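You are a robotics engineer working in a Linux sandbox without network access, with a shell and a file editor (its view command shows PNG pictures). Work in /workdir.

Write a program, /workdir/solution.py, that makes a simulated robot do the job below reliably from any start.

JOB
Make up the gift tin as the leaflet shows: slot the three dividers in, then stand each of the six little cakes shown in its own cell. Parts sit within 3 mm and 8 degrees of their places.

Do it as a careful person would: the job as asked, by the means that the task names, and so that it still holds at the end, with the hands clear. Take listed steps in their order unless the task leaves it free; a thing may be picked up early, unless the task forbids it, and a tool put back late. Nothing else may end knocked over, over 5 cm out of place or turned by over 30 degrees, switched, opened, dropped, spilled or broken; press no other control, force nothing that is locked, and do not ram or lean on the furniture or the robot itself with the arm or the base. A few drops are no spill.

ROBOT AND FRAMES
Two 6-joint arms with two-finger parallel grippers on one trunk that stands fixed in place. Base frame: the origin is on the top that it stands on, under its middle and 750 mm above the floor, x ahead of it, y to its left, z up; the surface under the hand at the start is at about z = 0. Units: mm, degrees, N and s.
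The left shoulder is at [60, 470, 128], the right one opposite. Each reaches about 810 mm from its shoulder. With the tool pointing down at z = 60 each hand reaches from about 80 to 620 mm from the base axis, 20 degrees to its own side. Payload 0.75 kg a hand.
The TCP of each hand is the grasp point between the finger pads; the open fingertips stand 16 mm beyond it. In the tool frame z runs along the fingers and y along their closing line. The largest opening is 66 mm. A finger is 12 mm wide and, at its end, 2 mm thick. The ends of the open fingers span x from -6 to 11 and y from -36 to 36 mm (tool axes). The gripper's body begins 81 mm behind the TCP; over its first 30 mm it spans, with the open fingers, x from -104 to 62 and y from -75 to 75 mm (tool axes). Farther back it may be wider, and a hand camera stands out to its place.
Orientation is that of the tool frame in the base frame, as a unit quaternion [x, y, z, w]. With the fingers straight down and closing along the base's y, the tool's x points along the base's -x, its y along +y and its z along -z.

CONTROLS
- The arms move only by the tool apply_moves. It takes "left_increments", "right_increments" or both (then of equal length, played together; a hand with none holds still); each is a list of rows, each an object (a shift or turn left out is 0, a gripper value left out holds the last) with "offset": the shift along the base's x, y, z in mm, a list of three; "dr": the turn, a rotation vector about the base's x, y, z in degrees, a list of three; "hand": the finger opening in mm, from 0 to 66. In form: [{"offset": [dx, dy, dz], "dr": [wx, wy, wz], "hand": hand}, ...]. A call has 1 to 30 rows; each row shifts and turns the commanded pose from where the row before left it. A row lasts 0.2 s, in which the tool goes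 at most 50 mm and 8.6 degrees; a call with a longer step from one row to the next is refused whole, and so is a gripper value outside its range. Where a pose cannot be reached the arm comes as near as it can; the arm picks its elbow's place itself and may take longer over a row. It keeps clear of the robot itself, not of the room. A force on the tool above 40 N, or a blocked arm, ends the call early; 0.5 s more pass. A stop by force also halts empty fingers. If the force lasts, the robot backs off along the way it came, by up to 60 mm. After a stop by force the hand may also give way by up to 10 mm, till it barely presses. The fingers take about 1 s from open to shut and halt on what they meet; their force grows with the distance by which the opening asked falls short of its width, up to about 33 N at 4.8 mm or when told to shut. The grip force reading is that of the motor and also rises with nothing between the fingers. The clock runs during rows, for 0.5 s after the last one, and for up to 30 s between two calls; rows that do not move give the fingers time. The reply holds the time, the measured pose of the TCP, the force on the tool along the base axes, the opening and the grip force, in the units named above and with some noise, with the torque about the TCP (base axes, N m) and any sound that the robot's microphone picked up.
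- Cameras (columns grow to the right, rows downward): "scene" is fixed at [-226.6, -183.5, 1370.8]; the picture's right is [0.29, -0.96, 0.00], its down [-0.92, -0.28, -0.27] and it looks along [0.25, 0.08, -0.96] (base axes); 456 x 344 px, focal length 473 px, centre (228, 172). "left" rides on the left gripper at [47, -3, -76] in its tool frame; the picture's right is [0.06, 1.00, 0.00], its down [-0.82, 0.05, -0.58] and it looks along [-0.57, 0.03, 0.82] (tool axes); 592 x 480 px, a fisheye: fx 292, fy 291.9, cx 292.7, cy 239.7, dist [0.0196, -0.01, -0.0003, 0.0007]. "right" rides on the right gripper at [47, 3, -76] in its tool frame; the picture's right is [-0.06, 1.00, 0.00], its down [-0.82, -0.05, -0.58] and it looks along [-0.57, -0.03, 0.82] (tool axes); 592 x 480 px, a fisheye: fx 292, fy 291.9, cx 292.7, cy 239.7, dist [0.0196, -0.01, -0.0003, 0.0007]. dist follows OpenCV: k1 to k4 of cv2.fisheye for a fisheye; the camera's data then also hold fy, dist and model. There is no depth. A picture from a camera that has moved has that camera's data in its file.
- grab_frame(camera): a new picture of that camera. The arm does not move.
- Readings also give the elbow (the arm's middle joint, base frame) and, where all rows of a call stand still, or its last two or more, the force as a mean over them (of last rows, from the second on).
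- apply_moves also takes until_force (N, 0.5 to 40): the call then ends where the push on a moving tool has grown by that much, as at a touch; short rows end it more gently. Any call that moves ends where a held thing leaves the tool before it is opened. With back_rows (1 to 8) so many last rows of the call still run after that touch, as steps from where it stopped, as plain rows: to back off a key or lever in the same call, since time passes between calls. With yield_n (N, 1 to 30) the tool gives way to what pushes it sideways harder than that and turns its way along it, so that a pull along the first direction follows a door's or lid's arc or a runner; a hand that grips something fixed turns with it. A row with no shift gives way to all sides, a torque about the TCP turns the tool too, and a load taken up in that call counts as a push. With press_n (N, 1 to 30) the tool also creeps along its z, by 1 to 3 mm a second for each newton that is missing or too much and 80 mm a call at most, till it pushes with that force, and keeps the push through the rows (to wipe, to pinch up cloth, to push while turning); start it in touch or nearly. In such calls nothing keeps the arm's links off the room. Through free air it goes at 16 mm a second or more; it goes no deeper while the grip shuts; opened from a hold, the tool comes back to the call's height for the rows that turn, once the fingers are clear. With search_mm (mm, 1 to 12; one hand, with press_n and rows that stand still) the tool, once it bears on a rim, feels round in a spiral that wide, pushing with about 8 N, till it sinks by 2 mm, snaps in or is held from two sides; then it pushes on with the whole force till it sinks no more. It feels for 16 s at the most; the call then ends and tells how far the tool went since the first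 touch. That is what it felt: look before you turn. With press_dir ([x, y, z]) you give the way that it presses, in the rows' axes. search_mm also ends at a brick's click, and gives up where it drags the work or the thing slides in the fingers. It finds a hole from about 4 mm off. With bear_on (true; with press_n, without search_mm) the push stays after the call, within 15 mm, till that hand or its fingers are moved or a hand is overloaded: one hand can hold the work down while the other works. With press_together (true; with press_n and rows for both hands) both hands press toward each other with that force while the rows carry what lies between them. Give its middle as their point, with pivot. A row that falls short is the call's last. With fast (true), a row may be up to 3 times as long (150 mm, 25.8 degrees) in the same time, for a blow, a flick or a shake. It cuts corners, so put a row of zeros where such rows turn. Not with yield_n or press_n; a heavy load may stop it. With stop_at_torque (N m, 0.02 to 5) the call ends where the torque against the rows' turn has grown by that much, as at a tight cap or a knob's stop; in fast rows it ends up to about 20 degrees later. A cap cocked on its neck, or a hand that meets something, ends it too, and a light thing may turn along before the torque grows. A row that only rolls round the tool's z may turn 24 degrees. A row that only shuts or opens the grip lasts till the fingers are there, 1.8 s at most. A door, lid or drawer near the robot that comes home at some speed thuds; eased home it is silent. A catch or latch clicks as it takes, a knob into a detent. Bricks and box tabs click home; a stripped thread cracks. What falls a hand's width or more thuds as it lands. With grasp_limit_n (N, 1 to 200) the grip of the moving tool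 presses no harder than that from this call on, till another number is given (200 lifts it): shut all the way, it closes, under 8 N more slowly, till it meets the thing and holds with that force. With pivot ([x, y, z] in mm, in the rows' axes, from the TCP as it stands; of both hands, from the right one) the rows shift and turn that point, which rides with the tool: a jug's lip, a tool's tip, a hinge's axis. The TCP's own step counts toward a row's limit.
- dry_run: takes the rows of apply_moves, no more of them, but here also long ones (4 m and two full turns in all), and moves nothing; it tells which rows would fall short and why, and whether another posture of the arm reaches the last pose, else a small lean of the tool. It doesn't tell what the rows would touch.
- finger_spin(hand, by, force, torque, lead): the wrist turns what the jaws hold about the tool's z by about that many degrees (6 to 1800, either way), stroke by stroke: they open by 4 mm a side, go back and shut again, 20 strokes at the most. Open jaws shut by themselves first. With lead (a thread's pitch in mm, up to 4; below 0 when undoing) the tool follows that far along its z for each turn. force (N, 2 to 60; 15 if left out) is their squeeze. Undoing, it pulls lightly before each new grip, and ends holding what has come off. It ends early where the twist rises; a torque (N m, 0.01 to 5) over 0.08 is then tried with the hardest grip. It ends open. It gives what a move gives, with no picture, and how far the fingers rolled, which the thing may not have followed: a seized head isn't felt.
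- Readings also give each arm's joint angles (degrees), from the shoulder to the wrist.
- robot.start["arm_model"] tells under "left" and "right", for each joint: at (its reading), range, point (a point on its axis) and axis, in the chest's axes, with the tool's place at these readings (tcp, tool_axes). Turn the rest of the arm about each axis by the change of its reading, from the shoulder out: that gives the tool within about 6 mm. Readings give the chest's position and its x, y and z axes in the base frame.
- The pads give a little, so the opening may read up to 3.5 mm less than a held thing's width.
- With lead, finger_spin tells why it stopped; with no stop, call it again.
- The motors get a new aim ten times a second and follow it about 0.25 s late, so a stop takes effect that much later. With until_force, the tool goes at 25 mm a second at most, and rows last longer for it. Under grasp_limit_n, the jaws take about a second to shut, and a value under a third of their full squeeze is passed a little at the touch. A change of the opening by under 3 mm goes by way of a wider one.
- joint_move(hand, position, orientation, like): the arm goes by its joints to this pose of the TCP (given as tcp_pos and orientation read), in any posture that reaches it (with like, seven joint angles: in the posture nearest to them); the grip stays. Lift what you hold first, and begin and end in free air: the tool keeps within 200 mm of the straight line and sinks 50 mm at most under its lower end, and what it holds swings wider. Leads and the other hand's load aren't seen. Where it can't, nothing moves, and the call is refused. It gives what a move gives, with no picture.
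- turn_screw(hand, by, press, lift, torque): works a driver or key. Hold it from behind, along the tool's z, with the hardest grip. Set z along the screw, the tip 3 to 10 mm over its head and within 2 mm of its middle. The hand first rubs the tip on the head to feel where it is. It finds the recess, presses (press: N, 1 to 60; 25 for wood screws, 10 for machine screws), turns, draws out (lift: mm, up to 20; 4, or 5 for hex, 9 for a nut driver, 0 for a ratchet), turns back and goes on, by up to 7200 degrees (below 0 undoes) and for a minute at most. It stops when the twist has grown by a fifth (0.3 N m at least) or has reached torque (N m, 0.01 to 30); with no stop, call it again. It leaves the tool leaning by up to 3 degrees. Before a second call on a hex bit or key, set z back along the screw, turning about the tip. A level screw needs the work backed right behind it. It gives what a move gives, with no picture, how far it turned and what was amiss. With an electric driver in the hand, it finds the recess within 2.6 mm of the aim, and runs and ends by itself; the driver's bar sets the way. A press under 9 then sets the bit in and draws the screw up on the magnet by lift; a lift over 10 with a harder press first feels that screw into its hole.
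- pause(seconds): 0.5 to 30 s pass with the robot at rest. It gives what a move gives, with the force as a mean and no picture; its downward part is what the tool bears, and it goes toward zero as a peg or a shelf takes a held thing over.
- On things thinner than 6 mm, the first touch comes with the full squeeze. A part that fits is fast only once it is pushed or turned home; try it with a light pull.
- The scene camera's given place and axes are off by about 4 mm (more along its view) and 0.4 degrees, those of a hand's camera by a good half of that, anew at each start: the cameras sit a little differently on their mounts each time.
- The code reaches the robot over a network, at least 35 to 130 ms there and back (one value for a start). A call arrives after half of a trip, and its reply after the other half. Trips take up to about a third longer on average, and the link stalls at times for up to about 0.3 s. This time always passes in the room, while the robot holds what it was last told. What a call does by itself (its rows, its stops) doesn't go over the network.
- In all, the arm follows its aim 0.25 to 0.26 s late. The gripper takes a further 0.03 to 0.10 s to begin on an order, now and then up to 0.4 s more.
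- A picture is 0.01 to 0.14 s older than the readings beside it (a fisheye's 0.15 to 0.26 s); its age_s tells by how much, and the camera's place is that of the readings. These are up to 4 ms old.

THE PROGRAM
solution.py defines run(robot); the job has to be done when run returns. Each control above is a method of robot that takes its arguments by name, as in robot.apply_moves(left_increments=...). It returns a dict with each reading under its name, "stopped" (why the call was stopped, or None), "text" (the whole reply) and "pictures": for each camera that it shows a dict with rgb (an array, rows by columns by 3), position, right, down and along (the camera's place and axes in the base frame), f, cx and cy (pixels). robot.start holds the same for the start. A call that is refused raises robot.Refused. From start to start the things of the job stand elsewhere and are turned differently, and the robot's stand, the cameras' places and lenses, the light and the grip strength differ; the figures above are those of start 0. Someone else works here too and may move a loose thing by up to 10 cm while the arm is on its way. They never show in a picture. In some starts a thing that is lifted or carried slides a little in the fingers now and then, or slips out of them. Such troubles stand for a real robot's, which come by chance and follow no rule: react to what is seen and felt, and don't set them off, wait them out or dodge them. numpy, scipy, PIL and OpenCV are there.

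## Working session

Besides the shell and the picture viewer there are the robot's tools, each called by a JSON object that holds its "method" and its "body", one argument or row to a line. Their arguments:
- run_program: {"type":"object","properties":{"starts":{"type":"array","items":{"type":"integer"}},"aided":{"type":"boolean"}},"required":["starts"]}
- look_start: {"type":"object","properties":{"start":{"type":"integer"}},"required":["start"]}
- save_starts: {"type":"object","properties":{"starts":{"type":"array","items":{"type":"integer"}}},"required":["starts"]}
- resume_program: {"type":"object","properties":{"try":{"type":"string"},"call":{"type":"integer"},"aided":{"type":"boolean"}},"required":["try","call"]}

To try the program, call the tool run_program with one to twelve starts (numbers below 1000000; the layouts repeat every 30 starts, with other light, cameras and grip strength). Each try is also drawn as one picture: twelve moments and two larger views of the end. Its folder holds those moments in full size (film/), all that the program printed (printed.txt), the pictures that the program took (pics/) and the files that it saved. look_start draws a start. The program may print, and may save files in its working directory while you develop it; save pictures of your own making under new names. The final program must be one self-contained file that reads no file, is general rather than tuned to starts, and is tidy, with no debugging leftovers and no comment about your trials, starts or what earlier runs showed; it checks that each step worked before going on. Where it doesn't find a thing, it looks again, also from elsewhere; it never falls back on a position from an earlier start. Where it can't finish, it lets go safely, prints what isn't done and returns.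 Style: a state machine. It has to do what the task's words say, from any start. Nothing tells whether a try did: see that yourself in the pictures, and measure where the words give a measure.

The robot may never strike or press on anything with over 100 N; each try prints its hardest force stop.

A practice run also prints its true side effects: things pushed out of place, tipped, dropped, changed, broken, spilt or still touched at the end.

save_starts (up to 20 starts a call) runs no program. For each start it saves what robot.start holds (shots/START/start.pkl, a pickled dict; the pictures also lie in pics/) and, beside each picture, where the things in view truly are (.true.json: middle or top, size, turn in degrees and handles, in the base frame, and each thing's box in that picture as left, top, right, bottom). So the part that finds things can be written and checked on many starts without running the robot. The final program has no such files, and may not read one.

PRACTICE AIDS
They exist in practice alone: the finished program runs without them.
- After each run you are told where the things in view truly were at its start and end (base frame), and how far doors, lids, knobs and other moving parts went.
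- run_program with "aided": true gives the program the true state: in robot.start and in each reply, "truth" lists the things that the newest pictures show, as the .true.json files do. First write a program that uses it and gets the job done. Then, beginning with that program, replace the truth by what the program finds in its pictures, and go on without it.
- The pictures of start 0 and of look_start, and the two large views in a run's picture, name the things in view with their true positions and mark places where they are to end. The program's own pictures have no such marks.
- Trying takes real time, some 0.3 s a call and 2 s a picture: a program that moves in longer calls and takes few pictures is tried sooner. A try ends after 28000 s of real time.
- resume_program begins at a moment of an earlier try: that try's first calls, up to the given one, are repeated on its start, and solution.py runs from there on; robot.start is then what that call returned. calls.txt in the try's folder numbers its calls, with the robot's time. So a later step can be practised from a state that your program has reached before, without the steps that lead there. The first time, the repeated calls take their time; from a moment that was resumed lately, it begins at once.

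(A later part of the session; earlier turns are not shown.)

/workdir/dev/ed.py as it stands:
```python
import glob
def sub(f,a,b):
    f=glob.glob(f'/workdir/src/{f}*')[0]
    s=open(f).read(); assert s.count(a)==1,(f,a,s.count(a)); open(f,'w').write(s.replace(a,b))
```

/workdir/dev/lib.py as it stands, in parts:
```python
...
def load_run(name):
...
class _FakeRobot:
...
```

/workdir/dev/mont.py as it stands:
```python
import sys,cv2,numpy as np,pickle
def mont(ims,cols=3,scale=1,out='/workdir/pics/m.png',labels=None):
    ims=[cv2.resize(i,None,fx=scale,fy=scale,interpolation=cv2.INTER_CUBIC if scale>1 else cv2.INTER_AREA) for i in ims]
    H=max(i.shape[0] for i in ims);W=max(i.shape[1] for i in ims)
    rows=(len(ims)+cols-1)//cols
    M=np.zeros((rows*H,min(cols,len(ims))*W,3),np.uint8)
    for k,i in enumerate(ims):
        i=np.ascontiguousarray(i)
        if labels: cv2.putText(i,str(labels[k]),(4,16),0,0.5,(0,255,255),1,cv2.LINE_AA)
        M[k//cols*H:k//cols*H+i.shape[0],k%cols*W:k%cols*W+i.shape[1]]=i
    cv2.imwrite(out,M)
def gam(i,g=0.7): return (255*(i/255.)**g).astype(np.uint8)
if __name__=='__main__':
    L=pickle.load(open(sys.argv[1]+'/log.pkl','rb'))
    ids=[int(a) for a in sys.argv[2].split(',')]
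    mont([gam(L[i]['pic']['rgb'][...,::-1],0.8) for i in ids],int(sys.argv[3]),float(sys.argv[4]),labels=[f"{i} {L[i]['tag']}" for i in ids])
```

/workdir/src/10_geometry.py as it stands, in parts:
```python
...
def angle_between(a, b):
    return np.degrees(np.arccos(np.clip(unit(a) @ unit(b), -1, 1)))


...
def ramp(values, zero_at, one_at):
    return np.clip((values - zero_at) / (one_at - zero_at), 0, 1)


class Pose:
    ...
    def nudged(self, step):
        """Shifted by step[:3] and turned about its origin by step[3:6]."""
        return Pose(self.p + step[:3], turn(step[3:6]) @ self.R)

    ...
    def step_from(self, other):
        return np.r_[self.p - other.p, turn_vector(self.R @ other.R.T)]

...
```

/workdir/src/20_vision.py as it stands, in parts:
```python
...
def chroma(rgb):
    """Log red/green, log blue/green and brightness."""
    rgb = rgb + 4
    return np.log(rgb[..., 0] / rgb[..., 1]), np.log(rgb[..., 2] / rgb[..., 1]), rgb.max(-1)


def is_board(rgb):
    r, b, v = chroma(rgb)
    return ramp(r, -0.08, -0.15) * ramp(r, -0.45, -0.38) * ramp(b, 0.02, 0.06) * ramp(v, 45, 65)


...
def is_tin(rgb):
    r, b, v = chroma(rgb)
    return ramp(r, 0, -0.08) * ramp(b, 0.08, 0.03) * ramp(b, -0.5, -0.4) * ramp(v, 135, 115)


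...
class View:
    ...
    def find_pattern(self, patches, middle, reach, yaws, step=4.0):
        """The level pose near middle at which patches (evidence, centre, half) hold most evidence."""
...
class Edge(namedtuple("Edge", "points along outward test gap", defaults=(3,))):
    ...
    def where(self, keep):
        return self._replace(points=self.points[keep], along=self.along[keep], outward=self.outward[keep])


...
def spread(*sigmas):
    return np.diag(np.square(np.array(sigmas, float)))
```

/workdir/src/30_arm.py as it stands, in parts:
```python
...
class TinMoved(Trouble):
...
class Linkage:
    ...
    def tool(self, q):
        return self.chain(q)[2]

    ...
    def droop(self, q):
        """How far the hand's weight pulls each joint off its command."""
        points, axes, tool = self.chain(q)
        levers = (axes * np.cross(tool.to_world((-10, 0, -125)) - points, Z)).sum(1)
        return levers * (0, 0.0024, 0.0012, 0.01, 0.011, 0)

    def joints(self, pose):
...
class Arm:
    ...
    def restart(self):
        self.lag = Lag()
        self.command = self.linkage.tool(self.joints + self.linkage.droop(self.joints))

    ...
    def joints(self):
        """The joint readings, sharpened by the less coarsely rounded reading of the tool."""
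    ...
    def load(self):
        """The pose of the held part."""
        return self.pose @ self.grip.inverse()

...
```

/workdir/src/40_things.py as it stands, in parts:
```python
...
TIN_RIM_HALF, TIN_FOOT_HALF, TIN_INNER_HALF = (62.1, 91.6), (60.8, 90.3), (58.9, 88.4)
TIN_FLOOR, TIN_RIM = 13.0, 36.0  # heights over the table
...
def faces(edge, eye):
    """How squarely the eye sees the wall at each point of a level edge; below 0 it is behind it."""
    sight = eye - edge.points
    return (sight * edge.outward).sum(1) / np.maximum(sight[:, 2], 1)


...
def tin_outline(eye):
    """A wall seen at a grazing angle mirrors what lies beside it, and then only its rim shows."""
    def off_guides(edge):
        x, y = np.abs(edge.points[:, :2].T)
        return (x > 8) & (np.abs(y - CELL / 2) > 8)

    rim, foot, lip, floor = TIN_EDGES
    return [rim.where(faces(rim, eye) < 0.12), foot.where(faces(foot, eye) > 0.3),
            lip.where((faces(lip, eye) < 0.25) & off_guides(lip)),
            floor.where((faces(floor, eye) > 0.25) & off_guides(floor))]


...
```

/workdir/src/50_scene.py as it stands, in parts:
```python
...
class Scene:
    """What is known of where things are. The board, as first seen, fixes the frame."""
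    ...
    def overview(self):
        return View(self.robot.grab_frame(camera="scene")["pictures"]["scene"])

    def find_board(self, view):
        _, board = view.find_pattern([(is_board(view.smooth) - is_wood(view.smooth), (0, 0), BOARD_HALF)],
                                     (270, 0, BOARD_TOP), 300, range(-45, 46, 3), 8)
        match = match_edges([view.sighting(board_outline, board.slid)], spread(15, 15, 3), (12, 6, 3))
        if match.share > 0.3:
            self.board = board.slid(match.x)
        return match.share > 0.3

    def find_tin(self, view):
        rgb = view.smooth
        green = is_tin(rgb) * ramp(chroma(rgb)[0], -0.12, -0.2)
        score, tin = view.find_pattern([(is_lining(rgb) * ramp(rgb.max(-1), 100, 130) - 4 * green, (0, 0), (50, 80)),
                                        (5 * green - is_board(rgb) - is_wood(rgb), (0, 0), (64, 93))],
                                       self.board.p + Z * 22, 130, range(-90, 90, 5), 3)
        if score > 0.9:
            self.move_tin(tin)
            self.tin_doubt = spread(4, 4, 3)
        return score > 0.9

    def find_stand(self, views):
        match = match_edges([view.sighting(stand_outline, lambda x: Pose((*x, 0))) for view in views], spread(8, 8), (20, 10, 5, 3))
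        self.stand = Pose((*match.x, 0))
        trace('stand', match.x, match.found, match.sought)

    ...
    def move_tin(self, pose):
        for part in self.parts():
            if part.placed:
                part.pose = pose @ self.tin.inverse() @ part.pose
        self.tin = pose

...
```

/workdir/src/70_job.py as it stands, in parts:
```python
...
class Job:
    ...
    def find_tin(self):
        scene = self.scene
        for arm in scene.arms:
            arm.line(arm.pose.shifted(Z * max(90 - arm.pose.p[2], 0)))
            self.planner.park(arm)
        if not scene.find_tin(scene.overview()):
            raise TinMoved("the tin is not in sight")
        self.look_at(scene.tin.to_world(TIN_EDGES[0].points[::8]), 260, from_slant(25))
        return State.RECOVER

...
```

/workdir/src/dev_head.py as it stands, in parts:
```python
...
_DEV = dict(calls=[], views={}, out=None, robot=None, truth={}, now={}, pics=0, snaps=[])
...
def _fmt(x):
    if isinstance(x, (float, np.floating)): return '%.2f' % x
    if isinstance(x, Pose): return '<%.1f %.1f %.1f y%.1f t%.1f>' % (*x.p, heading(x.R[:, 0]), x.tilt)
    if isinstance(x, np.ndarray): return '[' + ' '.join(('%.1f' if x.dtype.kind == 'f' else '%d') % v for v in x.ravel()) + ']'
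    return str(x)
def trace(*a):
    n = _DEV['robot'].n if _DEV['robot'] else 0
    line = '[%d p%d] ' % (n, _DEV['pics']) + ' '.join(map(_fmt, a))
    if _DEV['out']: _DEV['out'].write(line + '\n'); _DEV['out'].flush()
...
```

View /workdir/pics/m.png

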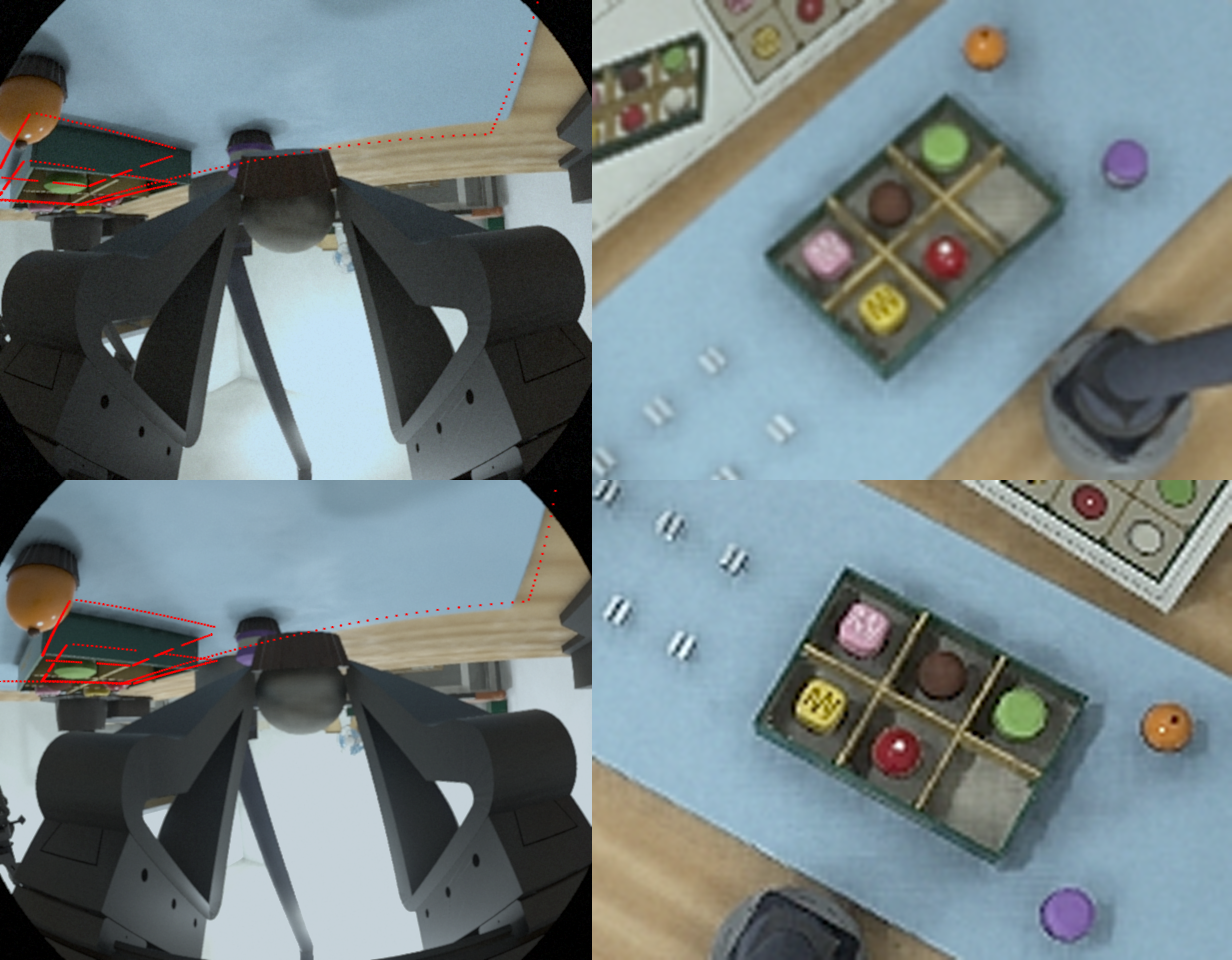

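```bash
cd /workdir && cat > dev/e.py <<'E'
from ed import sub
s=open('/workdir/src/50_scene.py').read()
a=s.index("    def find_tin(");b=s.index("    def find_stand(")
sub('50',s[a:b],'''    def find_tin(self, view):
        """Empty or filled, the tin is a gap of its size in the blue of the board."""
        blue = is_board(view.smooth)
        score, tin = view.find_pattern([(-blue, (0, 0), TIN_RIM_HALF), (blue, (0, 0), np.add(TIN_RIM_HALF, 16))],
                                       self.board.p + Z * 22, 130, range(-90, 90, 3), 3)
        trace('TIN', float(score), tin)
        if score > 0.12:
            self.move_tin(tin)
            self.tin_doubt = spread(4, 4, 3)
        return score > 0.12

''')
sub('40','''    return [rim.where(faces(rim, eye) < 0.12), foot.where(faces(foot, eye) > 0.3),
            lip.where((faces(lip, eye) < 0.25) & off_guides(lip)),
            floor.where((faces(floor, eye) > 0.25) & off_guides(floor))]
''','''    edges = [foot.where(faces(foot, eye) > 0.3), rim.where(faces(rim, eye) < 0.12),
             lip.where((faces(lip, eye) < 0.25) & off_guides(lip)),
             floor.where((faces(floor, eye) > 0.25) & off_guides(floor))]
    return edges if angle_between(eye - Z * TIN_RIM, Z) < 72 else edges[:1]
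''')
sub('70','''        if not scene.find_tin(scene.overview()):
            raise TinMoved("the tin is not in sight")
''','''        scene.tin_doubt = spread(10, 10, 5)
        scene.find_tin(scene.overview())
''')
E
cd dev && python e.py; cd ..; cat > dev/t_tin.py <<'E'
exec(open('/workdir/dev/lib.py').read())
import io
R=[]
for run in sorted(glob.glob('/workdir/runs/0[12]*/calls.pkl')):
    name=run.split('/')[-2]
    try: calls,V=load_run(name)
    except Exception: continue
    g=[c for c in calls if c[0]=='grab_frame'];sc=Scene(_FakeRobot())
    for k in [k for k,c in enumerate(g,1) if c[1]['camera']=='scene'][:2]:
        try: v=V[k]
        except Exception: continue
        if not sc.board: sc.find_board(v)
        _DEV['out']=io.StringIO();sc.find_tin(v);s=float(_DEV['out'].getvalue().split()[3]);d=sc.tin.step_from(sc.board)[[0,1,5]];R.append((s,*d))
        if k>3 or s<.2 or np.abs(d).max()>5: print(name,k,s,d)
R=np.array(R);print(len(R),R.min(0),R.max(0),R.std(0))
E
python dev/t_tin.py
```

```text
010_start4 3 0.21 [ 2.4   5.4  -0.51]
012_start5 3 0.2 [ 2.99 11.26 -2.5 ]
013_start5 3 0.2 [ -1.26 -12.55  -2.49]
021_start4 3 0.22 [ 2.4  5.4 -0.5]
024_start4 3 0.21 [ 2.4   5.4  -0.51]
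027_start5 3 0.2 [ 2.99 11.26 -2.5 ]
028_start1 111 0.28 [-0.6  -3.6   0.01]
028_start3 94 0.28 [-0.6  -0.6   0.03]
53 [  0.2   -1.26 -12.55  -2.5 ] [ 0.29  2.99 11.26  0.41] [0.03 1.22 3.44 0.61]
```

```bash
cd /workdir && cat > dev/e.py <<'E'
from ed import sub
s=open('/workdir/src/50_scene.py').read()
a=s.index("    def find_tin(");b=s.index("    def find_stand(")
sub('50',s[a:b],'''    def find_tin(self, view):
        """Empty or filled, the tin is a gap in the blue of the board with a green rim."""
        blue, green = is_board(view.smooth), is_tin(view.smooth) * ramp(chroma(view.smooth)[0], -0.12, -0.2)
        patches = [(evidence, (0, 0), np.add(TIN_RIM_HALF, wider))
                   for evidence, wider in ((-2.5 * green, -10), (3 * green - blue, 2), (blue, 16))]
        score, tin = view.find_pattern(patches, self.board.p + Z * 22, 130, range(-90, 90, 3), 3)
        trace('TIN', float(score), tin)
        if score > 0.25:
            self.move_tin(tin)
            self.tin_doubt = spread(4, 4, 3)
        return score > 0.25

''')
E
cd dev && python e.py; cd ..; python dev/t_tin.py; for s in 8 12; do grep -B22 "caught on" runs/028_start$s/trace.txt | grep  "stage\|ALIGN\|DIPPED\|TRUE\|track" | cut -c1-170; done
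```

```text
028_start1 111 0.8 [-0.6  -3.6   0.01]
028_start3 94 0.72 [-0.6  -0.6   0.03]
53 [ 0.66 -0.6  -3.6  -0.51] [0.99 2.4  2.4  0.51] [0.09 1.17 1.61 0.23]
[162 p50]  track short divider <243.2 -64.7 69.2 y-0.6 t0.3> [0.6 -0.2 2.9 -0.1 0.5 -0.1] 1.84
[165 p51]    TRUE short divider [237 -67 56] 0 3
[166 p52]  track short divider <241.8 -64.4 58.0 y-0.6 t2.8> [0.1 -0.1 0.5 -0.7 -0.8 0.1] 1.89
[166 p52] ALIGN 0.92 [-0.3 -0.5 0.0 -0.8 -0.7 -0.2]
[167 p52]  stage -1.50 24 7 [-0.4 -0.3 2.0 0.0 -0.1 -0.0]
[168 p52]  stage 0.70 24 7 [0.2 -1.6 -2.7 -0.1 0.0 -0.1]
[169 p52]  stage 1.06 15 0 [-0.8 -0.0 -7.5 0.4 0.3 0.1]
[170 p53]    TRUE long divider [239 -96 25] 90 0
[170 p53]    TRUE short divider [239 -126 25] 180 0
[170 p53]    TRUE short divider [240 -67 30] 0 1
[170 p53]    TRUE gift tin [239 -96 22] -90 0
[171 p54]  track short divider <244.0 -64.0 33.3 y-0.5 t0.5> [0.6 -0.2 0.1 -0.5 0.1 -0.1] 1.80
[171 p54] DIPPED 5.38 [0.2 -0.3 8.3 -0.2 0.4 -0.0]
[72 p23]  track long divider <295.5 -88.0 60.6 y-90.0 t2.5> [0.2 0.1 1.3 -0.0 0.1 0.0] 2.10
[72 p23] ALIGN 2.36 [-0.7 0.0 2.6 -0.2 0.3 -0.1]
[79 p24]    TRUE long divider [290 -94 56] 90 2
[80 p25]  track long divider <295.4 -89.4 57.4 y-89.8 t2.3> [-0.1 0.1 -0.0 0.1 0.1 0.0] 2.10
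[80 p25] ALIGN 0.85 [0.7 -0.1 -0.6 -0.2 0.0 0.0]
[81 p25]  stage -1.50 24 7 [0.6 0.7 -0.1 0.2 0.1 -0.0]
[82 p25]  stage 0.70 24 7 [-0.2 0.4 -4.2 -0.2 0.3 0.0]
[83 p25]  stage 0.70 15 0 [-2.2 -1.2 -6.5 -0.4 0.6 -0.0]
[84 p26]    TRUE long divider [289 -93 33] 90 1
[84 p26]    TRUE gift tin [289 -94 22] -90 0
[85 p27]    TRUE gift tin [289 -93 22] -90 0
[85 p27]  track long divider <294.7 -88.9 33.5 y-89.7 t0.7> [0.1 0.0 0.2 -0.1 0.2 0.1] 2.01
[85 p27] DIPPED 5.45 [-0.9 -0.5 8.5 -0.5 0.4 -0.0]
```

```bash
cd /workdir && sed -i 's/score > 0.25/score > 0.4/' src/50_scene.py; cat > dev/joints.py <<'E'
"""per-call commanded joints (pulled, eased) vs reached"""
exec(open('/workdir/dev/lib.py').read())
def moves(r):
    calls,_=pickle.load(open(f'/workdir/runs/{r}/calls.pkl','rb'))
    class R: start=calls[0][2]
    sc=Scene(R())
    for i,(n,k,rep) in enumerate(calls):
        if n!='apply_moves' or not isinstance(rep,dict): continue
        a=sc.arms['right_increments' in k];rows=k[a.side+'_increments'];q0=a.joints;C=[]
        for row in [{}]+rows:
            a.command=a.command.nudged(np.r_[row.get('offset',[0,0,0]),row.get('dr',[0,0,0])]);C.append(a.linkage.joints(a.command))
        a.readings.update(rep);q=a.joints
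        if rep['stopped'] or 'out of reach' in rep['text']: a.restart();continue
        yield i,a,rows,q0,q,np.array(C)-a.linkage.droop(q),rep
if __name__=='__main__':
  for i,a,rows,q0,q,C,rep in moves(sys.argv[1]):
    if int(sys.argv[2])<=i<=int(sys.argv[3]):
        f=lambda v:' '.join('%5.2f'%x for x in v[:3])
        print(i,a.side[0],'%2d'%len(rows),'before',f(C[0]-q0),'| pull',f(C[-2]-q0),'| moved',f(q-q0),'| pull-q',f(C[-2]-q),'| ease-q',f(C[-1]-q),'|',_fmt(q[:3]),'dz %.1f'%(a.linkage.tool(q).p-a.linkage.tool(q0).p)[2])
E
python dev/joints.py 028_start12 36 95;
```

```text
36 l  4 before  0.38 -0.04 -0.11 | pull  0.72  0.72  0.39 | moved  0.32 -0.01  0.74 | pull-q  0.40  0.73 -0.35 | ease-q  0.13  0.00 -0.72 | [66.1 21.2 91.8] dz -3.5
37 l  4 before  0.13  0.01 -0.72 | pull -0.15  0.76 -1.16 | moved -0.07  0.03 -0.67 | pull-q -0.07  0.73 -0.49 | ease-q  0.17  0.00 -0.17 | [66.0 21.3 91.1] dz 3.0
39 l  4 before  0.17  0.00 -0.17 | pull -0.37 -1.01  0.70 | moved -0.30 -0.03  0.26 | pull-q -0.07 -0.98  0.44 | ease-q  0.19 -0.24  0.15 | [65.7 21.2 91.4] dz -1.0
40 l  4 before  0.19 -0.25  0.15 | pull  0.20 -1.10  0.59 | moved  0.02 -0.11  0.39 | pull-q  0.18 -0.99  0.20 | ease-q  0.18 -0.21 -0.13 | [65.7 21.1 91.8] dz -1.0
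42 l  9 before  0.18 -0.22 -0.14 | pull  0.18  2.78  3.39 | moved -0.01  2.20  3.35 | pull-q  0.19  0.57  0.03 | ease-q  0.19 -0.24 -0.32 | [65.7 23.3 95.1] dz -32.7
43 l  2 before  0.19 -0.24 -0.32 | pull  0.19 -0.24 -0.32 | moved  0.04  0.02 -0.07 | pull-q  0.15 -0.26 -0.25 | ease-q  0.15 -0.26 -0.25 | [65.7 23.3 95.1] dz 0.2
44 l  9 before  0.15 -0.26 -0.23 | pull  0.19 -4.42 -4.06 | moved -0.03 -3.55 -3.51 | pull-q  0.22 -0.87 -0.55 | ease-q  0.22 -0.07 -0.20 | [65.7 19.8 91.6] dz 43.8
45 l 16 before  0.22  0.23 -0.17 | pull -0.27 27.26 -47.05 | moved -0.19 26.39 -46.35 | pull-q -0.07  0.88 -0.70 | ease-q  0.18  0.09 -0.35 | [65.5 46.2 45.2] dz 4.6
46 r 16 before -0.04 -0.15  0.27 | pull 79.15 10.34 10.29 | moved 78.25 10.49  9.82 | pull-q  0.90 -0.15  0.47 | ease-q  0.58 -0.75  0.01 | [86.3 -13.6 133.2] dz -20.0
49 l  5 before  0.16  0.16 -0.50 | pull  0.70  4.13 -4.85 | moved  0.56  3.42 -4.11 | pull-q  0.14  0.70 -0.75 | ease-q -0.11 -0.09 -0.40 | [66.1 49.5 41.2] dz -12.1
50 l  4 before -0.11 -0.09 -0.40 | pull -0.53 -1.00 -0.79 | moved -0.37 -0.30  0.63 | pull-q -0.16 -0.70 -1.41 | ease-q  0.07  0.09 -1.06 | [65.7 49.2 41.9] dz -0.3
51 l  4 before  0.07  0.10 -1.06 | pull  0.33  0.92 -1.80 | moved  0.25  0.25 -1.97 | pull-q  0.07  0.67  0.17 | ease-q -0.16 -0.19  0.44 | [66.0 49.5 39.9] dz 7.8
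52 l  4 before -0.16 -0.19  0.44 | pull -0.46 -0.98  1.01 | moved -0.26 -0.02  0.00 | pull-q -0.20 -0.96  1.01 | ease-q  0.03 -0.07  0.73 | [65.7 49.5 39.9] dz 0.2
53 l  4 before  0.03 -0.07  0.73 | pull  0.27 -0.85  1.32 | moved  0.01 -0.02  1.51 | pull-q  0.26 -0.83 -0.19 | ease-q  0.03  0.01 -0.51 | [65.7 49.4 41.4] dz -7.7
54 l  4 before  0.03  0.01 -0.51 | pull  0.30 -0.91 -0.89 | moved  0.07 -0.05 -0.84 | pull-q  0.23 -0.85 -0.05 | ease-q -0.01  0.01  0.26 | [65.8 49.4 40.6] dz 4.9
55 l  4 before -0.01  0.01  0.26 | pull  0.00  0.04  0.65 | moved  0.01  0.06 -0.18 | pull-q -0.01 -0.02  0.84 | ease-q -0.01 -0.02  0.54 | [65.8 49.5 40.4] dz 0.3
56 l  4 before -0.01 -0.02  0.54 | pull -0.01 -0.93  1.01 | moved  0.02  0.15 -0.79 | pull-q -0.03 -1.08  1.80 | ease-q -0.03 -0.24  1.53 | [65.8 49.6 39.6] dz 2.7
59 l  4 before -0.03 -0.24  1.52 | pull -0.34 -0.38  1.50 | moved -0.02  0.21 -0.05 | pull-q -0.32 -0.60  1.55 | ease-q -0.08 -0.60  1.27 | [65.8 49.8 39.5] dz -1.8
60 l  4 before -0.08 -0.60  1.27 | pull -0.40 -1.47  1.63 | moved -0.02 -0.04  0.45 | pull-q -0.39 -1.43  1.19 | ease-q -0.14 -0.70  0.91 | [65.8 49.8 40.0] dz -2.0
61 l  4 before -0.14 -0.70  0.91 | pull -0.42 -1.41  1.27 | moved -0.21 -0.03  0.26 | pull-q -0.22 -1.39  1.01 | ease-q  0.04 -0.67  0.73 | [65.6 49.8 40.3] dz -1.1
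62 l  4 before  0.04 -0.67  0.73 | pull  0.32 -1.39  1.04 | moved  0.01 -0.02 -0.17 | pull-q  0.31 -1.36  1.21 | ease-q  0.06 -0.65  0.92 | [65.6 49.7 40.1] dz 1.1
63 l  4 before  0.06 -0.65  0.92 | pull  0.36 -1.29  1.32 | moved  0.10  0.02  1.10 | pull-q  0.26 -1.31  0.22 | ease-q -0.00 -0.61 -0.05 | [65.7 49.7 41.2] dz -5.9
64 l  4 before -0.00 -0.61 -0.05 | pull  0.02 -1.41 -0.41 | moved -0.01 -0.13 -0.46 | pull-q  0.03 -1.28  0.05 | ease-q  0.03 -0.58  0.33 | [65.7 49.6 40.7] dz 3.7
67 l  4 before  0.03 -0.58  0.33 | pull  0.02 -1.45  0.36 | moved  0.01 -0.02 -0.54 | pull-q  0.01 -1.43  0.90 | ease-q  0.01 -0.72  0.90 | [65.7 49.6 40.2] dz 3.0
68 l  4 before  0.01 -0.73  0.90 | pull  0.01 -1.39  1.26 | moved  0.00 -0.50  1.08 | pull-q  0.01 -0.89  0.18 | ease-q  0.01 -0.19 -0.09 | [65.7 49.1 41.3] dz -0.7
69 l  4 before  0.01 -0.19 -0.09 | pull  0.01  0.57 -0.44 | moved  0.01  0.21 -0.89 | pull-q  0.01  0.36  0.46 | ease-q  0.01 -0.33  0.73 | [65.7 49.3 40.4] dz 2.6
70 l  4 before  0.01 -0.33  0.73 | pull  0.01  0.49  1.08 | moved  0.01  0.50 -0.52 | pull-q -0.01 -0.01  1.60 | ease-q -0.01 -0.73  1.32 | [65.7 49.8 39.8] dz -2.1
73 l  4 before -0.01 -0.73  1.33 | pull  0.33 -1.36  1.90 | moved  0.17  0.02  1.00 | pull-q  0.17 -1.39  0.90 | ease-q -0.10 -0.65  0.62 | [65.9 49.8 40.9] dz -5.5
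74 l  4 before -0.10 -0.65  0.62 | pull -0.40 -1.51  0.87 | moved -0.08 -0.19  0.33 | pull-q -0.32 -1.31  0.55 | ease-q -0.06 -0.56  0.27 | [65.8 49.6 41.2] dz 0.2
75 l  4 before -0.06 -0.56  0.27 | pull -0.08 -1.38 -0.04 | moved -0.01 -0.22  0.02 | pull-q -0.07 -1.16 -0.07 | ease-q -0.07 -0.40  0.21 | [65.8 49.4 41.2] dz 2.1
76 l  4 before -0.07 -0.40  0.21 | pull -0.07  0.37 -0.13 | moved -0.00 -0.04 -0.64 | pull-q -0.07  0.40  0.51 | ease-q -0.07 -0.36  0.80 | [65.8 49.4 40.6] dz 3.7
77 l  4 before -0.07 -0.35  0.80 | pull -0.07  0.54  1.11 | moved -0.01  0.44 -0.98 | pull-q -0.06  0.09  2.08 | ease-q -0.06 -0.69  1.79 | [65.8 49.8 39.6] dz 0.7
78 l  4 before -0.06 -0.70  1.79 | pull -0.06 -1.37  2.28 | moved -0.02 -0.00  0.87 | pull-q -0.04 -1.37  1.40 | ease-q -0.04 -0.56  1.12 | [65.8 49.8 40.5] dz -4.5
81 l  8 before -0.04 -0.56  1.12 | pull -0.03 -1.39  3.08 | moved  0.04  0.04  1.55 | pull-q -0.07 -1.42  1.53 | ease-q -0.07 -0.61  1.25 | [65.8 49.8 42.0] dz -8.5
82 l  4 before -0.07 -0.61  1.25 | pull  0.28  0.92 -0.40 | moved -0.01  0.92 -1.02 | pull-q  0.29 -0.01  0.62 | ease-q  0.02 -0.82  0.90 | [65.8 50.8 41.0] dz -3.8
83 l  7 before  0.02 -0.83  0.90 | pull -0.53 -4.26  7.97 | moved -0.29 -2.70  7.57 | pull-q -0.24 -1.56  0.40 | ease-q  0.03 -0.76  0.11 | [65.5 48.1 48.6] dz -12.8
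86 l  7 before  0.03 -0.77  0.12 | pull -0.01 -1.95 -4.03 | moved  0.03 -0.68 -4.17 | pull-q -0.04 -1.27  0.14 | ease-q -0.04 -0.48  0.43 | [65.5 47.4 44.4] dz 28.4
87 l  4 before -0.04 -0.48  0.43 | pull  0.34 -1.81  0.19 | moved  0.06 -0.45 -0.42 | pull-q  0.28 -1.36  0.62 | ease-q  0.01 -0.56  0.91 | [65.6 46.9 44.0] dz 6.6
88 r  4 before  0.62 -0.41  0.15 | pull  1.75 -1.72 -0.57 | moved  0.65 -1.11 -0.09 | pull-q  1.10 -0.61 -0.48 | ease-q  0.77 -0.01 -0.02 | [86.9 -15.0 133.0] dz 7.4
91 l  4 before  0.01 -0.55  0.91 | pull  0.63  2.00 -1.02 | moved  0.49  1.66 -1.68 | pull-q  0.14  0.34  0.66 | ease-q -0.13 -0.46  0.95 | [66.1 48.6 42.3] dz -7.5
92 l  4 before -0.13 -0.46  0.95 | pull -0.51 -0.41  1.32 | moved -0.31 -0.05  0.12 | pull-q -0.20 -0.35  1.20 | ease-q  0.07 -0.35  0.91 | [65.8 48.5 42.4] dz -0.1
93 l  4 before  0.07 -0.35  0.91 | pull  0.38  0.44  1.16 | moved  0.03  0.07  0.70 | pull-q  0.35  0.37  0.46 | ease-q  0.08 -0.43  0.18 | [65.8 48.6 43.1] dz -4.3
94 l  4 before  0.08 -0.43  0.18 | pull  0.40 -0.47 -0.18 | moved  0.02  0.01 -0.50 | pull-q  0.38 -0.48  0.32 | ease-q  0.11 -0.48  0.60 | [65.8 48.6 42.6] dz 2.5
```

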